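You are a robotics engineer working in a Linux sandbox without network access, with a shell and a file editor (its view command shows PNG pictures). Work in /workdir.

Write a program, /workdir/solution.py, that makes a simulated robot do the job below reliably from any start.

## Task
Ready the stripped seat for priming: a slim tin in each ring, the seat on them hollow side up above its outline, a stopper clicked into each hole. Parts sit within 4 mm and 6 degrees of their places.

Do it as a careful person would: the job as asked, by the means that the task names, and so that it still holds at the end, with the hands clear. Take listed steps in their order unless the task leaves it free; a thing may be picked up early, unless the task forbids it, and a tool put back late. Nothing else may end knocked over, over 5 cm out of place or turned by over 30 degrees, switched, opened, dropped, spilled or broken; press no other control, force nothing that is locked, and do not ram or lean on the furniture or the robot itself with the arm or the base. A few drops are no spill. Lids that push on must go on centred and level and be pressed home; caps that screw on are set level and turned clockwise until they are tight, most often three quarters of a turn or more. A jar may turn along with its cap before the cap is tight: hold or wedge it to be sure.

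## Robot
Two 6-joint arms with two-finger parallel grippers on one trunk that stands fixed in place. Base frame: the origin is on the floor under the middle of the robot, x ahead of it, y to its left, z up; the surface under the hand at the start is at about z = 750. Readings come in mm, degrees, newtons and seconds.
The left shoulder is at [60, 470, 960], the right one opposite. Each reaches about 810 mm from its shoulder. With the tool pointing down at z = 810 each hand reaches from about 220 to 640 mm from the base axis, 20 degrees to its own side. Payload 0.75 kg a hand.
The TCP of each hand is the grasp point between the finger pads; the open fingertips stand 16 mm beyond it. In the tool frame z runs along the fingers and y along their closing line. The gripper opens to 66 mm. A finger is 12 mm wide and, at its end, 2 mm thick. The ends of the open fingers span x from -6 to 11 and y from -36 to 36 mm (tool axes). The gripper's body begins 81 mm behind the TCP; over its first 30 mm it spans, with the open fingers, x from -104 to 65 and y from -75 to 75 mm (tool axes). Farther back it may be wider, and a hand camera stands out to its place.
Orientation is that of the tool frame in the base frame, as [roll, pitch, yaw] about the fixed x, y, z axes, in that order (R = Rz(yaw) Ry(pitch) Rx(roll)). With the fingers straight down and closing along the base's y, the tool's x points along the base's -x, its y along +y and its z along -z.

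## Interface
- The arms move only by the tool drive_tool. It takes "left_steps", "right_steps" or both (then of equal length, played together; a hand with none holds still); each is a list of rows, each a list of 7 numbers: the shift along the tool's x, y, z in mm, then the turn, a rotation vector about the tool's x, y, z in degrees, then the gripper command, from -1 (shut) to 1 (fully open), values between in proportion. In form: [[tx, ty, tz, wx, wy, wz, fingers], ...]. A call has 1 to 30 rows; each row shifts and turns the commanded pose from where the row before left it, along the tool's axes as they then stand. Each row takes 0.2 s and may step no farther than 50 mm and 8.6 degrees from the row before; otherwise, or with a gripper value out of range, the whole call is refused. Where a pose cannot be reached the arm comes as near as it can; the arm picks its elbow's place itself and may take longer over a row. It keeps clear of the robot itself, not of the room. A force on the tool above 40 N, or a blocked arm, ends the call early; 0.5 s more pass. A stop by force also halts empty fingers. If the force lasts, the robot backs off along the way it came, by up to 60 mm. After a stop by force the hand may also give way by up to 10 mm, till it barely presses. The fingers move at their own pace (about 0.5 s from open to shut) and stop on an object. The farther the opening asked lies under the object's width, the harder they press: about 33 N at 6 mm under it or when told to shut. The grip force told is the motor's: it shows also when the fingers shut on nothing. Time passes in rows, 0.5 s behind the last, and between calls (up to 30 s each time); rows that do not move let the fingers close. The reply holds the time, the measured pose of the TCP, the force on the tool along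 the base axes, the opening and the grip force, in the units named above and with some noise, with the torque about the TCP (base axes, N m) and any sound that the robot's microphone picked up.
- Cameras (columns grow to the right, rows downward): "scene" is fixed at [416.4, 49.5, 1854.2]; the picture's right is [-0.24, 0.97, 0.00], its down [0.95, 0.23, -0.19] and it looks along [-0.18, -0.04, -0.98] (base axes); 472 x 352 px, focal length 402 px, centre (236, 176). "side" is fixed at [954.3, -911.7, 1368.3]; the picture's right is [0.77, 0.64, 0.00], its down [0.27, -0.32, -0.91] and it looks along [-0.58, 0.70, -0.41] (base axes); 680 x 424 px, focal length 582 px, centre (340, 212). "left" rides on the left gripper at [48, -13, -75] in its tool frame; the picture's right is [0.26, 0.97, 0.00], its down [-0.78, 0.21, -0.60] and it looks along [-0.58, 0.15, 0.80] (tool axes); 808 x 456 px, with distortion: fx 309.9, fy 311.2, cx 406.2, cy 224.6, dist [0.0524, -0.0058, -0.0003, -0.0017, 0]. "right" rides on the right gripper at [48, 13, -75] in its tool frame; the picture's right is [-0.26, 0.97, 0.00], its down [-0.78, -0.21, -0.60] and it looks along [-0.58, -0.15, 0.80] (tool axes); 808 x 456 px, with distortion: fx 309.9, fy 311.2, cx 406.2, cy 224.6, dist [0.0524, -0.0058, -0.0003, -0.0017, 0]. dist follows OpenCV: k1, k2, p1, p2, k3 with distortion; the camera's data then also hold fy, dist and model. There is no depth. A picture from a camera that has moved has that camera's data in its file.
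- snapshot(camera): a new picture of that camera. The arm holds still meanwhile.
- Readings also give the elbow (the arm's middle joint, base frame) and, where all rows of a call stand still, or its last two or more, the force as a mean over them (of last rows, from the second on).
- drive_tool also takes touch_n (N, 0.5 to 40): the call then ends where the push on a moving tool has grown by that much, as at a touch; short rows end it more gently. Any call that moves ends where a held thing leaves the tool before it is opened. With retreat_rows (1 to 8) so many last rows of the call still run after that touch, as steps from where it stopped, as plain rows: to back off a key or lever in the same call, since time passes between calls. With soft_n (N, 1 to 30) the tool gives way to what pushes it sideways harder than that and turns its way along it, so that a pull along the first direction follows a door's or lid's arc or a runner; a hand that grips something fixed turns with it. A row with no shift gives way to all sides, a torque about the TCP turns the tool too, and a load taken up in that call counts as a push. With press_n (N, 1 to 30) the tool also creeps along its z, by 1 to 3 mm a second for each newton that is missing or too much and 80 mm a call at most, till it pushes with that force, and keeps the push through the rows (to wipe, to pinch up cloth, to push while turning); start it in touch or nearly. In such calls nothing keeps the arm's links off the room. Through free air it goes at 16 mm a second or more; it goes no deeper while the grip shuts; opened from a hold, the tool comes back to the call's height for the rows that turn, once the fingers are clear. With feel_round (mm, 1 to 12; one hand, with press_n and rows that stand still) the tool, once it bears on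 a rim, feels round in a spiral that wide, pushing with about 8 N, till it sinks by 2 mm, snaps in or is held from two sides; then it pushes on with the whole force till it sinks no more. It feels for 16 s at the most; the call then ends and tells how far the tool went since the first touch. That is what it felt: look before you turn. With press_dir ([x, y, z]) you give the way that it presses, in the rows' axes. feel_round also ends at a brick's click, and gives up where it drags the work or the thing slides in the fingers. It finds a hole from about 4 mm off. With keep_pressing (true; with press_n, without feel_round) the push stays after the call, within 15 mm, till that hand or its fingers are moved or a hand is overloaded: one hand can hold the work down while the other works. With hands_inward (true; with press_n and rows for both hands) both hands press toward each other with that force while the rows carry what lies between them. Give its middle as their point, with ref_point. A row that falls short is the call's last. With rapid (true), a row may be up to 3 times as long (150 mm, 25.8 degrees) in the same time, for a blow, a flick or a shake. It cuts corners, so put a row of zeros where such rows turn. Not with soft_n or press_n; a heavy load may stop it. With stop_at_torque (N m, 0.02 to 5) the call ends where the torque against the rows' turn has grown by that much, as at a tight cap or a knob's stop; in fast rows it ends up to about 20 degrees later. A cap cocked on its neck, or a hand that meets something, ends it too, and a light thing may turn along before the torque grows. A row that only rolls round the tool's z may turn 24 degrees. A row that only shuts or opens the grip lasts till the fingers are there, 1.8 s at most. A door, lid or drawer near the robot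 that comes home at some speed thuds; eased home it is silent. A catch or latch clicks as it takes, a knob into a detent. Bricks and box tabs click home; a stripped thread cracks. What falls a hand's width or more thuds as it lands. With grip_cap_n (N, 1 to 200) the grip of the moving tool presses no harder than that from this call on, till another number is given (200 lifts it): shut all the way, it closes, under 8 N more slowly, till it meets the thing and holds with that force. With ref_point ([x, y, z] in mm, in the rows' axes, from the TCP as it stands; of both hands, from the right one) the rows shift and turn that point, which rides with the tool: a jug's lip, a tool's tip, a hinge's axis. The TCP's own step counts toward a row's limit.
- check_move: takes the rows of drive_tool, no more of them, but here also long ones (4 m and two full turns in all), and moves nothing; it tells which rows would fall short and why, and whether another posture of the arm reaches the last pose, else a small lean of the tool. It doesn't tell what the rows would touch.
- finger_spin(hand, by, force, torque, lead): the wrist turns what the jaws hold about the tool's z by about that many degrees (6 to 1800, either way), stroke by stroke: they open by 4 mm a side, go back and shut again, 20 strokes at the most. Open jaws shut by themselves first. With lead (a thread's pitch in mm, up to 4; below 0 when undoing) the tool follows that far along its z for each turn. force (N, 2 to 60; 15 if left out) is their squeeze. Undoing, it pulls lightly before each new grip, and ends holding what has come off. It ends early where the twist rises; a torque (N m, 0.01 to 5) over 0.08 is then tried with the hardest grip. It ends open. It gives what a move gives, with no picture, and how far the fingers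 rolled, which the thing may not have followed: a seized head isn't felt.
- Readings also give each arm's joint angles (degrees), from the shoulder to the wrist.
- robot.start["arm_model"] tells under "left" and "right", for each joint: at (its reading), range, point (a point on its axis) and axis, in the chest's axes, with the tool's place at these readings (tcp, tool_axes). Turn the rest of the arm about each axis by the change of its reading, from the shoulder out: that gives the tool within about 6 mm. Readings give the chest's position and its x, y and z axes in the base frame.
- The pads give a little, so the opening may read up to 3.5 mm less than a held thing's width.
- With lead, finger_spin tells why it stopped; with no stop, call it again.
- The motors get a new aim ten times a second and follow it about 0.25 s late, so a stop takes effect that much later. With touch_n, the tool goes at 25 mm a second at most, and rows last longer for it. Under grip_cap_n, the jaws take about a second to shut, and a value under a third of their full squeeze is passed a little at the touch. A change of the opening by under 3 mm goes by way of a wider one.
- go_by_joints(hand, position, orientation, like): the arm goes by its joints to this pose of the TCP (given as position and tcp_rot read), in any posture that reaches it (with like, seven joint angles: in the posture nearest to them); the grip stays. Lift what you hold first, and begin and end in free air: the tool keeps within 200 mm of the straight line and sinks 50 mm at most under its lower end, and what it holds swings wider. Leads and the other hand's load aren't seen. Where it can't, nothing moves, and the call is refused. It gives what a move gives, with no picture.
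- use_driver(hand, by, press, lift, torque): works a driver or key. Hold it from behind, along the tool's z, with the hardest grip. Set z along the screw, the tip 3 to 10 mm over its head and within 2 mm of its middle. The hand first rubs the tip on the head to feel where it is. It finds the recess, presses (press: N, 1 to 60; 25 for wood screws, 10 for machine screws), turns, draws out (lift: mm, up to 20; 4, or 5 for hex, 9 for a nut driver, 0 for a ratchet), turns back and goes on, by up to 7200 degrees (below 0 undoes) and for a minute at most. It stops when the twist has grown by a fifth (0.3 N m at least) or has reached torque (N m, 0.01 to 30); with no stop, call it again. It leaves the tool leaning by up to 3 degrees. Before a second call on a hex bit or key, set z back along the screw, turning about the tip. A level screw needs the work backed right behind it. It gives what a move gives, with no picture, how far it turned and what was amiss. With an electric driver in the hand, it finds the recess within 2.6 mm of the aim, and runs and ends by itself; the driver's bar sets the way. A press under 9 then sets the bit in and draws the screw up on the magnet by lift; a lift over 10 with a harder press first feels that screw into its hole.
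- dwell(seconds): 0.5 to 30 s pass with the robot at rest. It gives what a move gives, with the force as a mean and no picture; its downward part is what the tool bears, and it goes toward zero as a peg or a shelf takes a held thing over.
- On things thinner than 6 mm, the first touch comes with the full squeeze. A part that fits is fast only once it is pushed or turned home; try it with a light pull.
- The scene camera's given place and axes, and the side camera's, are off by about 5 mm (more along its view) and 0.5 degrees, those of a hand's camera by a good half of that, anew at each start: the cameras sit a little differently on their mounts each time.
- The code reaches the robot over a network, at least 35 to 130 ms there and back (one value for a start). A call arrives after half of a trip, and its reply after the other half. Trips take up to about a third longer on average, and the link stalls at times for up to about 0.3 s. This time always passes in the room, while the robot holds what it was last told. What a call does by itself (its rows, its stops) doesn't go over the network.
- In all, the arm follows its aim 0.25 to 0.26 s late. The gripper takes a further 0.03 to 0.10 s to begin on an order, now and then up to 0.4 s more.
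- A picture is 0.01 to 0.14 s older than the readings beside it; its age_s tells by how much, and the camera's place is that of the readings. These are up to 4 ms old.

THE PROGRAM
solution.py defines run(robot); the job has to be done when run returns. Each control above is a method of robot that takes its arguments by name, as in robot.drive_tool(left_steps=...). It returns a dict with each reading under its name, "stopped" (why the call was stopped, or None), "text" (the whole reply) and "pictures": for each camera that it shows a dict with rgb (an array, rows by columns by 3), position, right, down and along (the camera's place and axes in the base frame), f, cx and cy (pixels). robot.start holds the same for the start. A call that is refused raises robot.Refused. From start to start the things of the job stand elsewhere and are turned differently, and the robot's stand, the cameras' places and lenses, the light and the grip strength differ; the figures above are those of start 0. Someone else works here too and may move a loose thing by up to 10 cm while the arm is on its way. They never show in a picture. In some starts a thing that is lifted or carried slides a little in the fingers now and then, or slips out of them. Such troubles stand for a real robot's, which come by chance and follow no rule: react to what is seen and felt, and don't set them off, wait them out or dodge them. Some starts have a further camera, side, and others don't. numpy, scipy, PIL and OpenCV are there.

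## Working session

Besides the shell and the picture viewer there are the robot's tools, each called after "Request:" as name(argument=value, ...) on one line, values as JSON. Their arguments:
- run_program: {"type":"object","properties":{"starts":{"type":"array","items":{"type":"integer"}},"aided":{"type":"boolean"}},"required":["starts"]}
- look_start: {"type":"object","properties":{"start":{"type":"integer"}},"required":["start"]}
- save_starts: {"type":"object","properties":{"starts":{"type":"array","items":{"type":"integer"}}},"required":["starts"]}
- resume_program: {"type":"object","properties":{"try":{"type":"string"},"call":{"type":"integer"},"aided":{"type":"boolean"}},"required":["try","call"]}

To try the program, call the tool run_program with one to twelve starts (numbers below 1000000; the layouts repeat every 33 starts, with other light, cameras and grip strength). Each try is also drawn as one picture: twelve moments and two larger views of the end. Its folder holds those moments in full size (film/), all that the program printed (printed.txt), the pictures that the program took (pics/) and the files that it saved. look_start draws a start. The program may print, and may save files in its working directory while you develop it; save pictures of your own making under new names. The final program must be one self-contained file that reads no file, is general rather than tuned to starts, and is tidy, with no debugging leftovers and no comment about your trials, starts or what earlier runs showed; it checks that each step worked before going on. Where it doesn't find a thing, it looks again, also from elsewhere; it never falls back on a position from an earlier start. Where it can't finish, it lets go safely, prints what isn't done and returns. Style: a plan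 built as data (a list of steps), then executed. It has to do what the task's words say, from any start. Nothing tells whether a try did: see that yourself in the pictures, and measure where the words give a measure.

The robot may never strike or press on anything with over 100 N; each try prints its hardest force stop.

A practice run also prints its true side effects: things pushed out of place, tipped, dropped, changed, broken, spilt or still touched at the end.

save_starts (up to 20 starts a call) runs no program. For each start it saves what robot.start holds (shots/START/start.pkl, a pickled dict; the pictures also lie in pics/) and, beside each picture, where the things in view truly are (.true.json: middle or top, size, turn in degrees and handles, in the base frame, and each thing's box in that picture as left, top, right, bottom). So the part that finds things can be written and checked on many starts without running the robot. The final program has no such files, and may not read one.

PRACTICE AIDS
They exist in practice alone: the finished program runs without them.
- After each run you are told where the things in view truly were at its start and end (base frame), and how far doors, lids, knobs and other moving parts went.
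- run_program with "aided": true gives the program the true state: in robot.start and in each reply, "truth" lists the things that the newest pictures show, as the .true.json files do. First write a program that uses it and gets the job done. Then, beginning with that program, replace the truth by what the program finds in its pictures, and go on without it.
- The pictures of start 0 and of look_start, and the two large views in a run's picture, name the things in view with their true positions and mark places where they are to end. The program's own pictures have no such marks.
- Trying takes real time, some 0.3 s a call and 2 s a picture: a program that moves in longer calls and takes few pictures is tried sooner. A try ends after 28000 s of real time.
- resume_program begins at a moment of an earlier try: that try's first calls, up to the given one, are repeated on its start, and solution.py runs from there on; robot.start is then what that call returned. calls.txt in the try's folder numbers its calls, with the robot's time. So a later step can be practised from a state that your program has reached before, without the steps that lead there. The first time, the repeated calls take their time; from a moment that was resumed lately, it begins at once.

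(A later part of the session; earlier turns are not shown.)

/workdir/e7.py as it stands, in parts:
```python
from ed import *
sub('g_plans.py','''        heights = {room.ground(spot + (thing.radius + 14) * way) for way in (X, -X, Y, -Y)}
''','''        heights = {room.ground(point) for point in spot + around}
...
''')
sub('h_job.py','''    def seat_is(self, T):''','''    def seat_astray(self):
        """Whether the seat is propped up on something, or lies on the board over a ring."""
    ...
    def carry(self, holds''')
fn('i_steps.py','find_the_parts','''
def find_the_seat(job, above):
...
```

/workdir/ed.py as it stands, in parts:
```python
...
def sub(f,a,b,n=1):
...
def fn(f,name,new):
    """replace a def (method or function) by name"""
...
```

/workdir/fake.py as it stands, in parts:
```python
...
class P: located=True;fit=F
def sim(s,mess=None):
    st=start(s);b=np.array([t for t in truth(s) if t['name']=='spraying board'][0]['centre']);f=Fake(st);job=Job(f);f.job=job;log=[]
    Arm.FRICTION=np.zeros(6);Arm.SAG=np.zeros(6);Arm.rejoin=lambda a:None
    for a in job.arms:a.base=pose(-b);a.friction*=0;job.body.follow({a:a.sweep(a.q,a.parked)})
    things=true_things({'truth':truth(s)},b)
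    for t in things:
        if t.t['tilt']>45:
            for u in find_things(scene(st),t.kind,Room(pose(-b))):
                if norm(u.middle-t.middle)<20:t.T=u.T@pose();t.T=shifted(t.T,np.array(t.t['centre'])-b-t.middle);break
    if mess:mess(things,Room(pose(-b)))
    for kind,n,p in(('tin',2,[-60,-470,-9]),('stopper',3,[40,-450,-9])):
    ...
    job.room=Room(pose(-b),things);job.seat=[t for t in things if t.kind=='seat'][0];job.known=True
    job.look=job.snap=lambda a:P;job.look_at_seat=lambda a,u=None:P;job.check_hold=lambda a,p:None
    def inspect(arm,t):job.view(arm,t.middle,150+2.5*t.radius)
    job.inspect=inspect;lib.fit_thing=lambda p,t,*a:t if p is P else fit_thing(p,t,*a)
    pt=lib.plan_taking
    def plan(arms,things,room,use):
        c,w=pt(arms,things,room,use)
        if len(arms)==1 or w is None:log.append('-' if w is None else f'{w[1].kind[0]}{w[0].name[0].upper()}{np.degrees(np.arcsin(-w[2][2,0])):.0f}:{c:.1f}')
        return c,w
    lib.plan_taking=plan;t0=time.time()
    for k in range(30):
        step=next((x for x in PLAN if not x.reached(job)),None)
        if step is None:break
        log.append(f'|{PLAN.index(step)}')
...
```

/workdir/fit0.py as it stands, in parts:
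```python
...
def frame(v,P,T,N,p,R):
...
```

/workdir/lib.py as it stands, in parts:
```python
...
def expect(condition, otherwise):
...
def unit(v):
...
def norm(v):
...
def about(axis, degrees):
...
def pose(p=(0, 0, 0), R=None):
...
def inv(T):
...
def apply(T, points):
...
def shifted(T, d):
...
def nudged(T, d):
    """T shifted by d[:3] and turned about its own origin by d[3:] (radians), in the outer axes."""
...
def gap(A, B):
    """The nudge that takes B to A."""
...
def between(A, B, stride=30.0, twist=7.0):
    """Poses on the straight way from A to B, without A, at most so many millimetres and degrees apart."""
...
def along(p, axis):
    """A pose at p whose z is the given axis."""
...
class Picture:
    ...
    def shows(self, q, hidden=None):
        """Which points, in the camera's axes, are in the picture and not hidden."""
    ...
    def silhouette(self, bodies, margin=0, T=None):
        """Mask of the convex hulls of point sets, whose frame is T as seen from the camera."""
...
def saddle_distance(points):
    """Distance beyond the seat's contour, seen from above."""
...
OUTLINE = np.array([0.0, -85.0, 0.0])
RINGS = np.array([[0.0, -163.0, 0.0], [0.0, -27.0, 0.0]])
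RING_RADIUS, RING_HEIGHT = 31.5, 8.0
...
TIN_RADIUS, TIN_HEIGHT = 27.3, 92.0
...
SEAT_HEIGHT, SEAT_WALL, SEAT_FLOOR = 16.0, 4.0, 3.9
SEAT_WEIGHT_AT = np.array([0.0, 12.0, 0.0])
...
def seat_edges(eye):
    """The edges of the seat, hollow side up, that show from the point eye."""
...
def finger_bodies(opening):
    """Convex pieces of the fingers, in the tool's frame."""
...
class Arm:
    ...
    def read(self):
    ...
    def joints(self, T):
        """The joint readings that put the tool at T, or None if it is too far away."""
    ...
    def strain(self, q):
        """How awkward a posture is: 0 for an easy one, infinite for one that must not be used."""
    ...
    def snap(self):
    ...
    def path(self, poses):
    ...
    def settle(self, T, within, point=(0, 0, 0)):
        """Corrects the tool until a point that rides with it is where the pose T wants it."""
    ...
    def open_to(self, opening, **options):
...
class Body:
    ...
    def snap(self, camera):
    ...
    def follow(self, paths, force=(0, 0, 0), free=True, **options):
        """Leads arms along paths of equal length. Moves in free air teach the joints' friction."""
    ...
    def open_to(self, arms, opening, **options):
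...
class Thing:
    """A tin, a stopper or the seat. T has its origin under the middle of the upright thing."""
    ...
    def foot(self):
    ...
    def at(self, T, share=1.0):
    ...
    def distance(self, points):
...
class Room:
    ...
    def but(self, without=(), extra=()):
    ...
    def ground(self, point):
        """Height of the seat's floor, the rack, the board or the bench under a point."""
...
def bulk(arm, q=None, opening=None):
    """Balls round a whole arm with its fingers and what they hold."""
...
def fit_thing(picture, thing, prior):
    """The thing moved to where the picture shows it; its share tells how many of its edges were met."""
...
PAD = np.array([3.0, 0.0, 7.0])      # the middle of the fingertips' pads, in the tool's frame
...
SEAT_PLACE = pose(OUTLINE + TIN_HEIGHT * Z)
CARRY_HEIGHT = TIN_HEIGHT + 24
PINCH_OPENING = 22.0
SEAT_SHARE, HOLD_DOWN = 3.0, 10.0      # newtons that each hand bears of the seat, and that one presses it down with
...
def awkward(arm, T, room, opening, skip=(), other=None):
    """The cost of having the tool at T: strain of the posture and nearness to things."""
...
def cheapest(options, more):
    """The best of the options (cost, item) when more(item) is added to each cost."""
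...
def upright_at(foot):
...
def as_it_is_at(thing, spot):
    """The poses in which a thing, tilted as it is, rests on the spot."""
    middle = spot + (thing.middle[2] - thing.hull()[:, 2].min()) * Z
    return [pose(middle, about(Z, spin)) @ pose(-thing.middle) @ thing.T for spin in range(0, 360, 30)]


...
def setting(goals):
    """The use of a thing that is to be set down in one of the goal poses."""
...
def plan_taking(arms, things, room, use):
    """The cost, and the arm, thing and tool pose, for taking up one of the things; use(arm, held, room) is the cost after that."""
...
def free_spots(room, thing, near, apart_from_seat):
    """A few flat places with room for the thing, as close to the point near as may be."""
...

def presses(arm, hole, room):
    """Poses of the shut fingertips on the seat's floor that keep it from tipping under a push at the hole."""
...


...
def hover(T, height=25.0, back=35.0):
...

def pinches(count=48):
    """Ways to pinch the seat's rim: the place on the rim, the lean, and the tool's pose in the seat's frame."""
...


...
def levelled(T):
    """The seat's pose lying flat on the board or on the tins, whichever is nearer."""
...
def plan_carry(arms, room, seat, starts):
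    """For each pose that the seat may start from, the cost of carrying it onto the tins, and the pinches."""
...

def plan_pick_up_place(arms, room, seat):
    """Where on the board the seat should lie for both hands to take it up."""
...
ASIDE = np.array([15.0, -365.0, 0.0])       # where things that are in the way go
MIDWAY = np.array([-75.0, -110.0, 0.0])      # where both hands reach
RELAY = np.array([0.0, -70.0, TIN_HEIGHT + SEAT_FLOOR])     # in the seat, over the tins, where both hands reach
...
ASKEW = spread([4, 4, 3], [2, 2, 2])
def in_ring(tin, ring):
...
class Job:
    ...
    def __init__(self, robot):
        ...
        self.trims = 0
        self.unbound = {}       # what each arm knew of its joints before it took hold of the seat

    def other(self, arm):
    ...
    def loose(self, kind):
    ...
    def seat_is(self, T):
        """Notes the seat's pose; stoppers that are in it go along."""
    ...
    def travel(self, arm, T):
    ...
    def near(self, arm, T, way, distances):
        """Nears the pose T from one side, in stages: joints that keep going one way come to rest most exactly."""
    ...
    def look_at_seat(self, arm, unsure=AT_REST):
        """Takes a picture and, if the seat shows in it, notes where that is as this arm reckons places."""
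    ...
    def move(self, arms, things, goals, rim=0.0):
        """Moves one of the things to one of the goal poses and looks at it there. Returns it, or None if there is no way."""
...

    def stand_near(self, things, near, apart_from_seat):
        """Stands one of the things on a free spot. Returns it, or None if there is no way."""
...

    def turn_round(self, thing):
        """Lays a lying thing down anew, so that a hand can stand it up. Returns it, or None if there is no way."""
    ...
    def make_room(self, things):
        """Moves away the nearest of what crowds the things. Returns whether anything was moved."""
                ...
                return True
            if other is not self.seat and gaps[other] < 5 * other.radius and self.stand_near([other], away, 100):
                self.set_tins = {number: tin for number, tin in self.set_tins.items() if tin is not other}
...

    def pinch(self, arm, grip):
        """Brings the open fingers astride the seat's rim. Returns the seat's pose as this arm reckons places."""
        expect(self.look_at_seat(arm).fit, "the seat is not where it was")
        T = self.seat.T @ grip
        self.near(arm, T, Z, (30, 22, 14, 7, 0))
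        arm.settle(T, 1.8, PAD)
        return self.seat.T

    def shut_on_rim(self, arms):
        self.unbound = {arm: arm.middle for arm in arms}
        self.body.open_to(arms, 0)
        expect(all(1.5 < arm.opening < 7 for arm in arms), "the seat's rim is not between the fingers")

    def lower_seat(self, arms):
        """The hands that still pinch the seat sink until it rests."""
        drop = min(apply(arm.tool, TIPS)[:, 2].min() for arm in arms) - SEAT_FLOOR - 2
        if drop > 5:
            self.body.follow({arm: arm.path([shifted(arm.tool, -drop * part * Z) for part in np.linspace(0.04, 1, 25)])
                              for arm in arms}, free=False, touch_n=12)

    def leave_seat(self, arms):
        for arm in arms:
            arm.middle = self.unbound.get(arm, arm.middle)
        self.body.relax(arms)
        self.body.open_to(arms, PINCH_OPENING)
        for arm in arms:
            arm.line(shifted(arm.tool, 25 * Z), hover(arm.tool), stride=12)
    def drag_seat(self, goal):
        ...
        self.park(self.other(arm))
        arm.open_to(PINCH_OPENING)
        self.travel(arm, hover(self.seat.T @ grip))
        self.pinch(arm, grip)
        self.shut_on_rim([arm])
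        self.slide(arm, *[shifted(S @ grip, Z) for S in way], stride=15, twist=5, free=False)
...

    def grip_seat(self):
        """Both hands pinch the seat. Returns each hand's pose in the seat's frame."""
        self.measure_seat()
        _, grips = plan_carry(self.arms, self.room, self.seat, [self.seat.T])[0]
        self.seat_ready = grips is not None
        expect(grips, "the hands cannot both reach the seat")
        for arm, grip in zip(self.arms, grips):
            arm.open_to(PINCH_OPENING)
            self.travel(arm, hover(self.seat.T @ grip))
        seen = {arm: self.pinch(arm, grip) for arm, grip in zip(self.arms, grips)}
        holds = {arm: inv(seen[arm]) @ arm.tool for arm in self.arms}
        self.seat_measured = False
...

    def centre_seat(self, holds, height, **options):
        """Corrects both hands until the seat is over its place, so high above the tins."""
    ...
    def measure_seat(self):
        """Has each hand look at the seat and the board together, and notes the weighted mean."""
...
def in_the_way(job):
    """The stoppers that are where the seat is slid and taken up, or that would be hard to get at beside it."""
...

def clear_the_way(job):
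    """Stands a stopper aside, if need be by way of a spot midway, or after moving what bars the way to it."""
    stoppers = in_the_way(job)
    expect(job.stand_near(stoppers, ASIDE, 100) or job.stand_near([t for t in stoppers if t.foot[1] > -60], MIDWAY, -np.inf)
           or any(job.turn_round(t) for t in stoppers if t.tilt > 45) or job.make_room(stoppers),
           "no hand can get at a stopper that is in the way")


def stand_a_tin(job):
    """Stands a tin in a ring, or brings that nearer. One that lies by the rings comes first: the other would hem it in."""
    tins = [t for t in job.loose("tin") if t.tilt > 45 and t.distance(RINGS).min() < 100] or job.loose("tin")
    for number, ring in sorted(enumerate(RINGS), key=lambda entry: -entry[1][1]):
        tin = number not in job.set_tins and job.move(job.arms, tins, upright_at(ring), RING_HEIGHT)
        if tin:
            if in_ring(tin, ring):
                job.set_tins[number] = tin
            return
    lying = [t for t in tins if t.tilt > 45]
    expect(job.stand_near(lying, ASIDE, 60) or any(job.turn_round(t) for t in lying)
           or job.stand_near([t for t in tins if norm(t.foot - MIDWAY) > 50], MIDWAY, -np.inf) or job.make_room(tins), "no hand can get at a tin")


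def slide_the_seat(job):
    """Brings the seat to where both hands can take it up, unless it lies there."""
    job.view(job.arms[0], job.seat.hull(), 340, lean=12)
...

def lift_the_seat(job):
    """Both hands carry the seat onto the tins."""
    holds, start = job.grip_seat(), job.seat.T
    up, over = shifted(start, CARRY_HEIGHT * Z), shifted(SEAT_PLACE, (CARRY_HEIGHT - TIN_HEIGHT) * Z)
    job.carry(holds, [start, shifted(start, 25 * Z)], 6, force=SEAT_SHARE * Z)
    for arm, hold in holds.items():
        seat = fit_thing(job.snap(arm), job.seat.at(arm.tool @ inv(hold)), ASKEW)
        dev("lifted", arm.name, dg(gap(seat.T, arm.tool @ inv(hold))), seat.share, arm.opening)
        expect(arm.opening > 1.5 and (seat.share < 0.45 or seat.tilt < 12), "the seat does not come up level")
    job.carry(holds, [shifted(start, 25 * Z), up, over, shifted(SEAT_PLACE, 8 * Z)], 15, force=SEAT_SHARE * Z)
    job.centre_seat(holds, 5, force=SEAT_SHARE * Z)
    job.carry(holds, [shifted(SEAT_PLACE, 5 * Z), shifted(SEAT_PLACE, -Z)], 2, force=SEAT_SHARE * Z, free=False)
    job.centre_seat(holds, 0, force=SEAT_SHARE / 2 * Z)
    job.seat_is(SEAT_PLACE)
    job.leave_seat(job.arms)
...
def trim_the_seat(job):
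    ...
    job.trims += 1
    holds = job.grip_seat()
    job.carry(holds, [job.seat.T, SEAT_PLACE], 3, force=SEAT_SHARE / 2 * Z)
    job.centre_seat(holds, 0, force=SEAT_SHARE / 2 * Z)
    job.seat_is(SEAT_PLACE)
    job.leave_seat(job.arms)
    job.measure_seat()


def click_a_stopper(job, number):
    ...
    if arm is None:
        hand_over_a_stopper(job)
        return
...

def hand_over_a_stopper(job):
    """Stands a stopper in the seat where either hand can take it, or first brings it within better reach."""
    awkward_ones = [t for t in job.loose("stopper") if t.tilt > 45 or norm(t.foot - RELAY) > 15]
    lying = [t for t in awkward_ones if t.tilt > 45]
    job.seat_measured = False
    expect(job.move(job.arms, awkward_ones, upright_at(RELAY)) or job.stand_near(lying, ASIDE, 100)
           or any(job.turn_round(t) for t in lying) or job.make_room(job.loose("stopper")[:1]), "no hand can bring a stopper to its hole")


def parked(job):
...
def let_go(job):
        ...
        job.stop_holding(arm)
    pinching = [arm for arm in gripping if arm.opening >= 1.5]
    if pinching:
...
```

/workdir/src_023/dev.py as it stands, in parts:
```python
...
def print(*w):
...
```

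```bash
cd /workdir; cat > e8.py <<'E'
from ed import *
# A: lookout
sub('g_plans.py','''def pinches(count=48):''','''def lookout(arm, T, seat, room, other):
    """A pose above the pinch T, as near to it as may be, from which the hand's camera sees enough of the seat."""
    hidden = arm.lens.silhouette(finger_bodies(PINCH_OPENING), 4, inv(arm.mount))
    inward = unit((apply(seat.T, SEAT_WEIGHT_AT) - T[:3, 3]) * [1, 1, 0])
    options = []
    for height, back, shift in itertools.product((25, 70), (35, 80, 125), (0, 35, 70)):
        P = shifted(hover(T, height, back), shift * inward)
        camera = inv(seat.T) @ P @ arm.mount
        seen = arm.lens.shows(apply(inv(camera), seat_edges(camera[:3, 3]).points), hidden).sum()
        options.append((norm(gap(P, T)[:3]) / 100 + max(170 - seen, 0) / 30, P))
    _, P = cheapest(options, lambda P: awkward(arm, P, room, PINCH_OPENING, other=other))
    return hover(T) if P is None else P


def pinches(count=48):''')
fn('h_job.py','pinch','''
    def pinch(self, arm, grip):
        """Brings the open fingers astride the seat's rim, and notes their pose in the seat's frame."""
        arm.open_to(PINCH_OPENING)
        self.travel(arm, lookout(arm, self.seat.T @ grip, self.seat, self.room, bulk(self.other(arm))))
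        expect(self.look_at_seat(arm).fit, "the seat is not where it was")
        T = self.seat.T @ grip
        self.travel(arm, hover(T))
        self.near(arm, T, Z, (30, 22, 14, 7, 0))
        arm.settle(T, 1.8, PAD)
        self.holds[arm], self.unbound[arm] = inv(self.seat.T) @ arm.tool, arm.middle
''')
fn('h_job.py','shut_on_rim','''
    def shut_on_rim(self, arms):
        self.seat_measured = False
        self.body.open_to(arms, 0)
        expect(all(1.5 < arm.opening < 7 for arm in arms), "the seat's rim is not between the fingers")
''')
sub('h_job.py','''        self.unbound = {}       # what each arm knew of its joints before it took hold of the seat
''','''        self.holds = {}         # each arm's pose in the seat's frame, when it pinches the rim
        self.unbound = {}       # what each arm knew of its joints before that
''')
sub('h_job.py','''        arm.open_to(PINCH_OPENING)
        self.travel(arm, hover(self.seat.T @ grip))
        self.pinch(arm, grip)
        self.shut_on_rim([arm])''','''        self.pinch(arm, grip)
        self.shut_on_rim([arm])''')
fn('h_job.py','eased','')
fn('h_job.py','lower_seat','''
    def lower_seat(self, arms):
        """The hands that still pinch a lifted seat set it down: on the tins if its weight is over them, else where it came from."""
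        carried = arms[0].tool @ inv(self.holds[arms[0]])
        over_tins = apply(carried, SEAT_WEIGHT_AT)[1] < RINGS[1, 1] + 5
        rest = levelled(carried) if over_tins else self.seat.T
        drop = carried[2, 3] - rest[2, 3]
        if drop > 5:
            with contextlib.suppress(Trouble):
                self.carry(arms, [carried, shifted(rest, drop * Z)], 12, free=False)
            with contextlib.suppress(Trouble):
                self.carry(arms, [arms[0].tool @ inv(self.holds[arms[0]]), rest], 5, free=False, touch_n=14)
''')
fn('h_job.py','carry','''
    def eased(self, arms):
        """The holds on the seat, set as far apart as the hands are, so that these do not strain against each other."""
        one, two = arms[0], arms[-1]
        span = (self.holds[one] - self.holds[two])[:3, 3]
        slack = (norm((one.tool - two.tool)[:3, 3]) - norm(span)) / 2 * unit(span)
        return {one: shifted(self.holds[one], slack), two: shifted(self.holds[two], -slack)}

    def carry(self, arms, stops, stride, **options):
        """Leads the seat, held by these hands, through poses."""
        poses = [stops[0]]
        for S in stops[1:]:
            poses += between(poses[-1], S, stride, 4)
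        paths = {arm: arm.path([S @ hold for S in poses[1:]]) for arm, hold in self.eased(arms).items()}
        expect(not self.body.follow(paths, **options), "the seat was stopped or lost on its way")
''')
fn('h_job.py','grip_seat','''
    def grip_seat(self):
        """Both hands pinch the seat."""
        self.measure_seat()
        _, grips = plan_carry(self.arms, self.room, self.seat, [self.seat.T])[0]
        self.seat_ready = grips is not None
        expect(grips, "the hands cannot both reach the seat")
        for arm, grip in zip(self.arms, grips):
            self.pinch(arm, grip)
        self.shut_on_rim(self.arms)
''')
fn('h_job.py','centre_seat','''
    def centre_seat(self, height, **options):
        """Corrects both hands until the seat is over its place, so high above the tins."""
        goal = shifted(SEAT_PLACE, height * Z)
        for _ in range(6):
            misses = [(arm.tool - goal @ hold)[:2, 3] for arm, hold in self.eased(self.arms).items()]
            if norm(np.mean(misses, 0)) < 0.8 and max(map(norm, misses)) < 3:
                break
            self.carry(self.arms, [goal, goal], 5, **options)

    def set_seat_down(self):
        """Both hands ease the seat into its place on the tins and let go; then it is measured."""
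        self.centre_seat(0, force=SEAT_SHARE / 2 * Z)
        self.seat_is(SEAT_PLACE)
        self.leave_seat(self.arms)
        self.measure_seat()
''')
sub('h_job.py','''            arm.middle = self.unbound.get(arm, arm.middle)''','''            arm.middle = self.unbound[arm]''')
fn('i_steps.py','lift_the_seat','''
def lift_the_seat(job):
    """Both hands carry the seat onto the tins."""
    job.grip_seat()
    start, raised = job.seat.T, shifted(job.seat.T, 25 * Z)
    job.carry(job.arms, [start, raised], 6, force=SEAT_SHARE * Z)
    for arm in job.arms:
        seat = fit_thing(job.snap(arm), job.seat.at(arm.tool @ inv(job.holds[arm])), ASKEW)
        expect(arm.opening > 1.5 and (seat.share < 0.45 or seat.tilt < 12), "the seat does not come up level")
    job.carry(job.arms, [raised, *way_over_tins(job.holds, start), shifted(SEAT_PLACE, 8 * Z)], 15, force=SEAT_SHARE * Z)
    job.centre_seat(5, force=SEAT_SHARE * Z)
    job.carry(job.arms, [shifted(SEAT_PLACE, 5 * Z), shifted(SEAT_PLACE, -Z)], 2, force=SEAT_SHARE * Z, free=False)
    job.set_seat_down()
''')
sub('i_steps.py','''    holds = job.grip_seat()
    job.carry(holds, [job.seat.T, SEAT_PLACE], 3, force=SEAT_SHARE / 2 * Z)
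    job.centre_seat(holds, 0, force=SEAT_SHARE / 2 * Z)
    job.seat_is(SEAT_PLACE)
    job.leave_seat(job.arms)
    job.measure_seat()
''','''    job.grip_seat()
    job.carry(job.arms, [job.seat.T, SEAT_PLACE], 3, force=SEAT_SHARE / 2 * Z)
    job.set_seat_down()
''')
sub('g_plans.py','''def plan_pick_up_place(''','''def way_over_tins(holds, start):
    """The seat's poses from above the start to above its place, coming into line with the tins as early as the hands' reach allows."""
    up, over = shifted(start, CARRY_HEIGHT * Z), shifted(SEAT_PLACE, (CARRY_HEIGHT - TIN_HEIGHT) * Z)
    for turned, ahead in ((0.9, 0.2), (0.9, 0.35), (0.8, 0.45), (0.6, 0.4)):
        S = nudged(up, gap(over, up) * [turned, ahead, 0, 0, 0, turned])
        if all(arm.strain(arm.joints(S @ hold)) < 1.2 for arm, hold in holds.items()):
            return [up, S, over]
    return [up, over]


def plan_pick_up_place(''')
sub('i_steps.py','''    pinching = [arm for arm in gripping if arm.opening >= 1.5]''','''    pinching = [arm for arm in gripping if arm.grip < -0.9 and arm.opening >= 1.5 and arm in job.holds]''')
# B: turning round
sub('g_plans.py','''def presses(arm''','''def roomy(room, thing):
    """Whether a lying thing would be on flat ground, clear of the rings and of other things."""
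    hull = thing.hull()
    gaps = [t.distance(hull).min() for t in room.things] + [thing.distance(RINGS + thing.radius * Z).min() - RING_RADIUS]
    return {room.ground(point) for point in hull + 10 * unit(hull - thing.middle)} == {0} and min(gaps) > 10


def presses(arm''')
fn('h_job.py','stand_near','''
    def stand(self, things, spots):
        """Stands one of the things on the first of the spots that will do. Returns it, or None if there is no way."""
        for spot in spots:
            thing = self.move(self.arms, things, upright_at(spot))
            if thing:
                return thing
        return None
''')
fn('h_job.py','turn_round','''
    def turn_round(self, things, spots):
        """Lays a lying thing down anew, so that a hand can then stand it on one of the spots. Returns it, or None if there is no way."""
        use = setting([T for spot in spots for T in upright_at(spot)])
        for thing in (t for t in things if t.tilt > 45):
            rest = self.room.but([thing])
            for x in (0, 65, -65):
                goals = [T for y in (-340, -260, -180, -95, -20, 60) for T in as_it_is_at(thing, np.array([x, y, 0.0]))
                         if roomy(rest, thing.at(T)) and plan_taking(self.arms, [thing.at(T)], rest, use)[0] < 5]
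                if goals and self.move(self.arms, [thing], goals):
                    return thing
        return None
''')
sub('h_job.py','''self.stand_near([other], away, 100):''','''self.stand([other], free_spots(self.room, other, away, 100)):''')
fn('i_steps.py','clear_the_way','''
def clear_the_way(job):
    """Stands a stopper aside, if need be by way of a spot midway, or after turning it or moving what bars the way to it."""
    stoppers = in_the_way(job)
    aside, midway = free_spots(job.room, stoppers[0], ASIDE, 100), free_spots(job.room, stoppers[0], MIDWAY, -np.inf)
    expect(job.stand(stoppers, aside) or job.stand([t for t in stoppers if t.foot[1] > -60 or t.tilt > 45], midway)
           or job.turn_round(stoppers, aside[:1] + midway[:1]) or job.make_room(stoppers), "no hand can get at a stopper that is in the way")
''')
fn('i_steps.py','stand_a_tin','''
def stand_a_tin(job):
    """Stands a tin in a ring, or brings that nearer. One that lies by the rings comes first: the other would hem it in."""
    tins = [t for t in job.loose("tin") if t.tilt > 45 and t.distance(RINGS).min() < 100] or job.loose("tin")
    empty = [number for number in (1, 0) if number not in job.set_tins]
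    for number in empty:
        tin = job.move(job.arms, tins, upright_at(RINGS[number]), RING_HEIGHT)
        if tin:
            if in_ring(tin, RINGS[number]):
                job.set_tins[number] = tin
            return
    aside, midway = free_spots(job.room, tins[0], ASIDE, 60), free_spots(job.room, tins[0], MIDWAY, -np.inf)
    expect(job.stand([t for t in tins if t.tilt > 45 or all(norm(t.foot - spot) > 30 for spot in midway)], midway)
           or job.stand([t for t in tins if t.tilt > 45], aside) or job.turn_round(tins, [RINGS[empty[0]], *aside[:1], *midway[:1]])
           or job.make_room(tins), "no hand can get at a tin")
''')
fn('i_steps.py','hand_over_a_stopper','''
def hand_over_a_stopper(job):
    """Stands a stopper in the seat where either hand can take it, or first brings it within better reach."""
    stoppers = job.loose("stopper")
    aside, job.seat_measured = free_spots(job.room, stoppers[0], ASIDE, 100), False
    expect(job.stand([t for t in stoppers if t.tilt > 45 or norm(t.foot - RELAY) > 15], [RELAY])
           or job.stand([t for t in stoppers if t.tilt > 45], aside) or job.turn_round(stoppers, [RELAY, *aside[:1]])
           or job.make_room(stoppers[:1]), "no hand can bring a stopper to its hole")
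''')
sub('g_plans.py','for spin in range(0, 360, 30)]','for spin in range(0, 360, 45)]')
E
python e8.py; ./build.sh; cat > fl.py <<'E'
"""fl.py kind seeds : planner with a thing lying at random"""
from fake import *
import lib
kind=sys.argv[1]
for seed in eval(sys.argv[2]):
    rng=np.random.default_rng(seed);info=[]
    def mess(things,room):
        seat=[t for t in things if t.kind=='seat'][0];seat.T=pose([0,257,0])
        things[:]=[seat]+[Thing('stopper',pose(p)) for p in([41,-396,0],[46,-341,0],[-10,-389,0])[:3 if kind=='tin' else 2]]
        things+=[Thing('tin',pose(RINGS[seed%2]))]+([] if kind=='tin' else [Thing('tin',pose(RINGS[1-seed%2]))])
        if kind=='stopper':seat.T=SEAT_PLACE.copy()
        r,h=Thing.SIZES[kind]
        while 1:
            p=np.array([rng.uniform(-90,90),rng.uniform(-400,60),r]);a=rng.uniform(0,360)
            if kind=='stopper' and saddle_distance(p[None]-OUTLINE)[0]<-14:p[2]+=TIN_HEIGHT+SEAT_FLOOR
            t=Thing(kind,along(p,about(Z,a)@X)@pose(-h/2*Z))
            if min(o.distance(t.hull()).min() for o in things if p[2]<50 or o.kind!='seat' and 0 or o.kind=='stopper')>2 and (p[2]>50 or {room.ground(q) for q in t.hull()}=={0} and t.distance(RINGS+r*Z).min()>25):break
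        things.append(t);print(seed,p.round(),round(a),end=' ')
    sim(int(rng.integers(33)),mess,stop=(lambda job:len(job.set_tins)==2) if kind=='tin' else (lambda job:len(job.clicked)==3),brief=True)
E
python - <<'E'
s=open('fake.py').read()
s=s.replace("def sim(s,mess=None):","def sim(s,mess=None,stop=lambda job:False,brief=False):").replace("        if step is None:break","        if step is None or stop(job):break")
s=s.replace("    job.look=job.snap","    job.set_tins={n:t for n,r in enumerate(RINGS) for t in things if t.kind=='tin' and in_ring(t,r)}\n    job.look=job.snap")
s=s.replace("        if len(arms)==1 or w is None:","        if len(arms)==1 and w or w is None and not brief:")
s=s.replace("    pt=lib.plan_taking\n","    pt=lib.plan_taking\n    for name in('turn_round','make_room'):setattr(job,name,lambda *a,name=name:(log.append(name[:4].upper()),getattr(Job,name)(job,*a))[1])\n")
open('fake.py','w').write(s)
E
(python fl.py tin "range(0,14)" > v/fl1.txt 2>&1 &); timeout 560 python fl.py tin "range(14,28)" > v/fl2.txt 2>&1; cat v/fl1.txt v/fl2.txt | cut -c1-170
```

```text
0 [ -41. -381.   27.] 6 28 [472 120] |4 TURN tR-28:1.6 |4 tR39:3.7 6s 254
1 [  52. -261.   27.] 163 15 [372 120] |4 tR-40:1.7 2s 162
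2 [  11. -331.   27.] 156 27 [422  20] |4 tR-44:1.7 2s 161
3 [ -39. -102.   27.] 251 26 [522  70] |4 tR49:2.2 2s 172
4 [ 2. 49. 27.] 29 23 [472  70] |4 TURN tL14:2.5 |4 tL-43:2.6 4s 264
5 [  55. -163.   27.] 103 22 [522  70] |4 TURN tR27:5.2 |4 tR-49:1.5 5s 252
6 [ -28. -230.   27.] 135 14 [472  70] |4 TURN tR-39:7.5 |4 tL-40:1.7 9s 319
7 [ 71. -43.  27.] 81 31 [472 120] |4 tL-43:3.5 2s 168
8 [ -44. -128.   27.] 218 23 [472  70] |4 tR39:4.3 2s 169
9 [39. 21. 27.] 310 13 [522  70] |4 TURN MAKE tR41:0.9 |4 TURN tL14:9.0 |4 tL-49:1.8 |4 tR12:0.2 11s 491
14 [46. 50. 27.] 273 4 [522 -30] |4 TURN tL39:5.4 |4 tR49:2.0 5s 288
15 [  57. -242.   27.] 16 30 [372  70] |4 TURN tR-0:1.7 |4 tR-40:1.3 5s 232
16 [-57. -80.  27.] 56 17 [422  20] |4 tL-40:1.9 2s 171
17 [ -51. -223.   27.] 154 24 [572  70] |4 tR-49:1.5 2s 146
18 [  39. -271.   27.] 30 29 [372  20] |4 TURN tR-14:1.8 |4 tR-44:1.5 4s 238
19 [   7. -257.   27.] 330 19 [422  20] |4 tR40:2.7 3s 170
20 [  25. -276.   27.] 109 29 [372  20] |4 TURN tR-0:2.0 |4 tR40:3.3 6s 261
21 [24. 51. 27.] 152 9 [522 120] |4 tL-39:4.9 2s 163
22 [  19. -377.   27.] 172 25 [572 -30] |4 tR-39:3.1 2s 167
23 [  25. -341.   27.] 41 1 [472  70] |4 TURN tR-14:1.6 |4 tR44:2.3 4s 237
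24 [  39. -229.   27.] 20 12 [372  20] |4 TURN tR-14:3.1 |4 tR40:3.3 5s 242
25 [48. 22. 27.] 127 16 [422  70] |4 tL39:3.8 2s 181
26 [ -60. -145.   27.] 63 28 [472 120] |4 TURN MAKE tR12:0.2 |4 tL-44:1.7 |4 tR12:0.2 7s 368
27 [ -54. -265.   27.] 340 0 [372 120] |4 tR-40:1.5 3s 160
```

```bash
cd /workdir && ls && wc -l src/*.py lib.py solution.py && cat v/fl1.txt | tail -30
```

```text
again.py
ba_board.pkl
ba_board.py
ba_fing.pkl
ba_fing.py
ba_seat.py
ba_seat2.py
ba_seat3.py
ba_st.py
ba_tin.py
build.sh
dump.py
e1.py
e2.py
e3.py
e4.py
e5.py
e6.py
e7.py
e8.py
ed.py
ev.py
f64.py
f77.py
fake.py
fall.py
fit0.py
fl.py
hd.py
held_018.pkl
hv.py
inj.py
k1.py
k2.py
k3.py
k4.py
kin0.py
kin1.py
kin2.py
kin3.py
lg.py
lib.py
lst.py
mont.py
nt.sh
p.py
p1.py
p10.py
p2.py
p3.py
p4.py
p5.py
p6.py
p7.py
p8.py
p9.py
p_common.py
pics
probe_head.py
pu.py
pv.py
q1.py
q2.py
rp.py
runs
sh.py
shots
solution.py
src
src_017
src_018
src_020
src_022
src_023
st14.py
st15.py
start0
state.py
t1.py
t2.py
t3.py
t4.py
t5.py
t6.py
t7.py
u1.py
u10.py
u11.py
u12.py
u13.py
u2.py
u3.py
u4.py
u5.py
u6.py
u7.py
u8.py
u9.py
util.py
v
x.py
   117 src/a_geometry.py
   245 src/b_pictures.py
   157 src/c_models.py
   326 src/d_arm.py
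    66 src/dev.py
   151 src/e_room.py
   149 src/f_sight.py
   380 src/g_plans.py
   426 src/h_job.py
   252 src/i_steps.py
  2203 lib.py
  2269 solution.py
  6741 total
0 [ -41. -381.   27.] 6 28 [472 120] |4 TURN tR-28:1.6 |4 tR39:3.7 6s 254
1 [  52. -261.   27.] 163 15 [372 120] |4 tR-40:1.7 2s 162
2 [  11. -331.   27.] 156 27 [422  20] |4 tR-44:1.7 2s 161
3 [ -39. -102.   27.] 251 26 [522  70] |4 tR49:2.2 2s 172
4 [ 2. 49. 27.] 29 23 [472  70] |4 TURN tL14:2.5 |4 tL-43:2.6 4s 264
5 [  55. -163.   27.] 103 22 [522  70] |4 TURN tR27:5.2 |4 tR-49:1.5 5s 252
6 [ -28. -230.   27.] 135 14 [472  70] |4 TURN tR-39:7.5 |4 tL-40:1.7 9s 319
7 [ 71. -43.  27.] 81 31 [472 120] |4 tL-43:3.5 2s 168
8 [ -44. -128.   27.] 218 23 [472  70] |4 tR39:4.3 2s 169
9 [39. 21. 27.] 310 13 [522  70] |4 TURN MAKE tR41:0.9 |4 TURN tL14:9.0 |4 tL-49:1.8 |4 tR12:0.2 11s 491
10 [-35.  46.  27.] 186 25 [572 -30] |4 tR-49:2.1 2s 164
11 [  16. -292.   27.] 289 4 [522 -30] |4 tR-44:1.4 2s 157
12 [ -44. -208.   27.] 163 20 [522 -30] |4 tR-49:1.6 2s 172
13 [ 64. -27.  27.] 94 29 [372  20] |4 TURN MAKE tR-0:0.0 |4 tL-40:1.8 |4 tR0:0.0 9s 384
```

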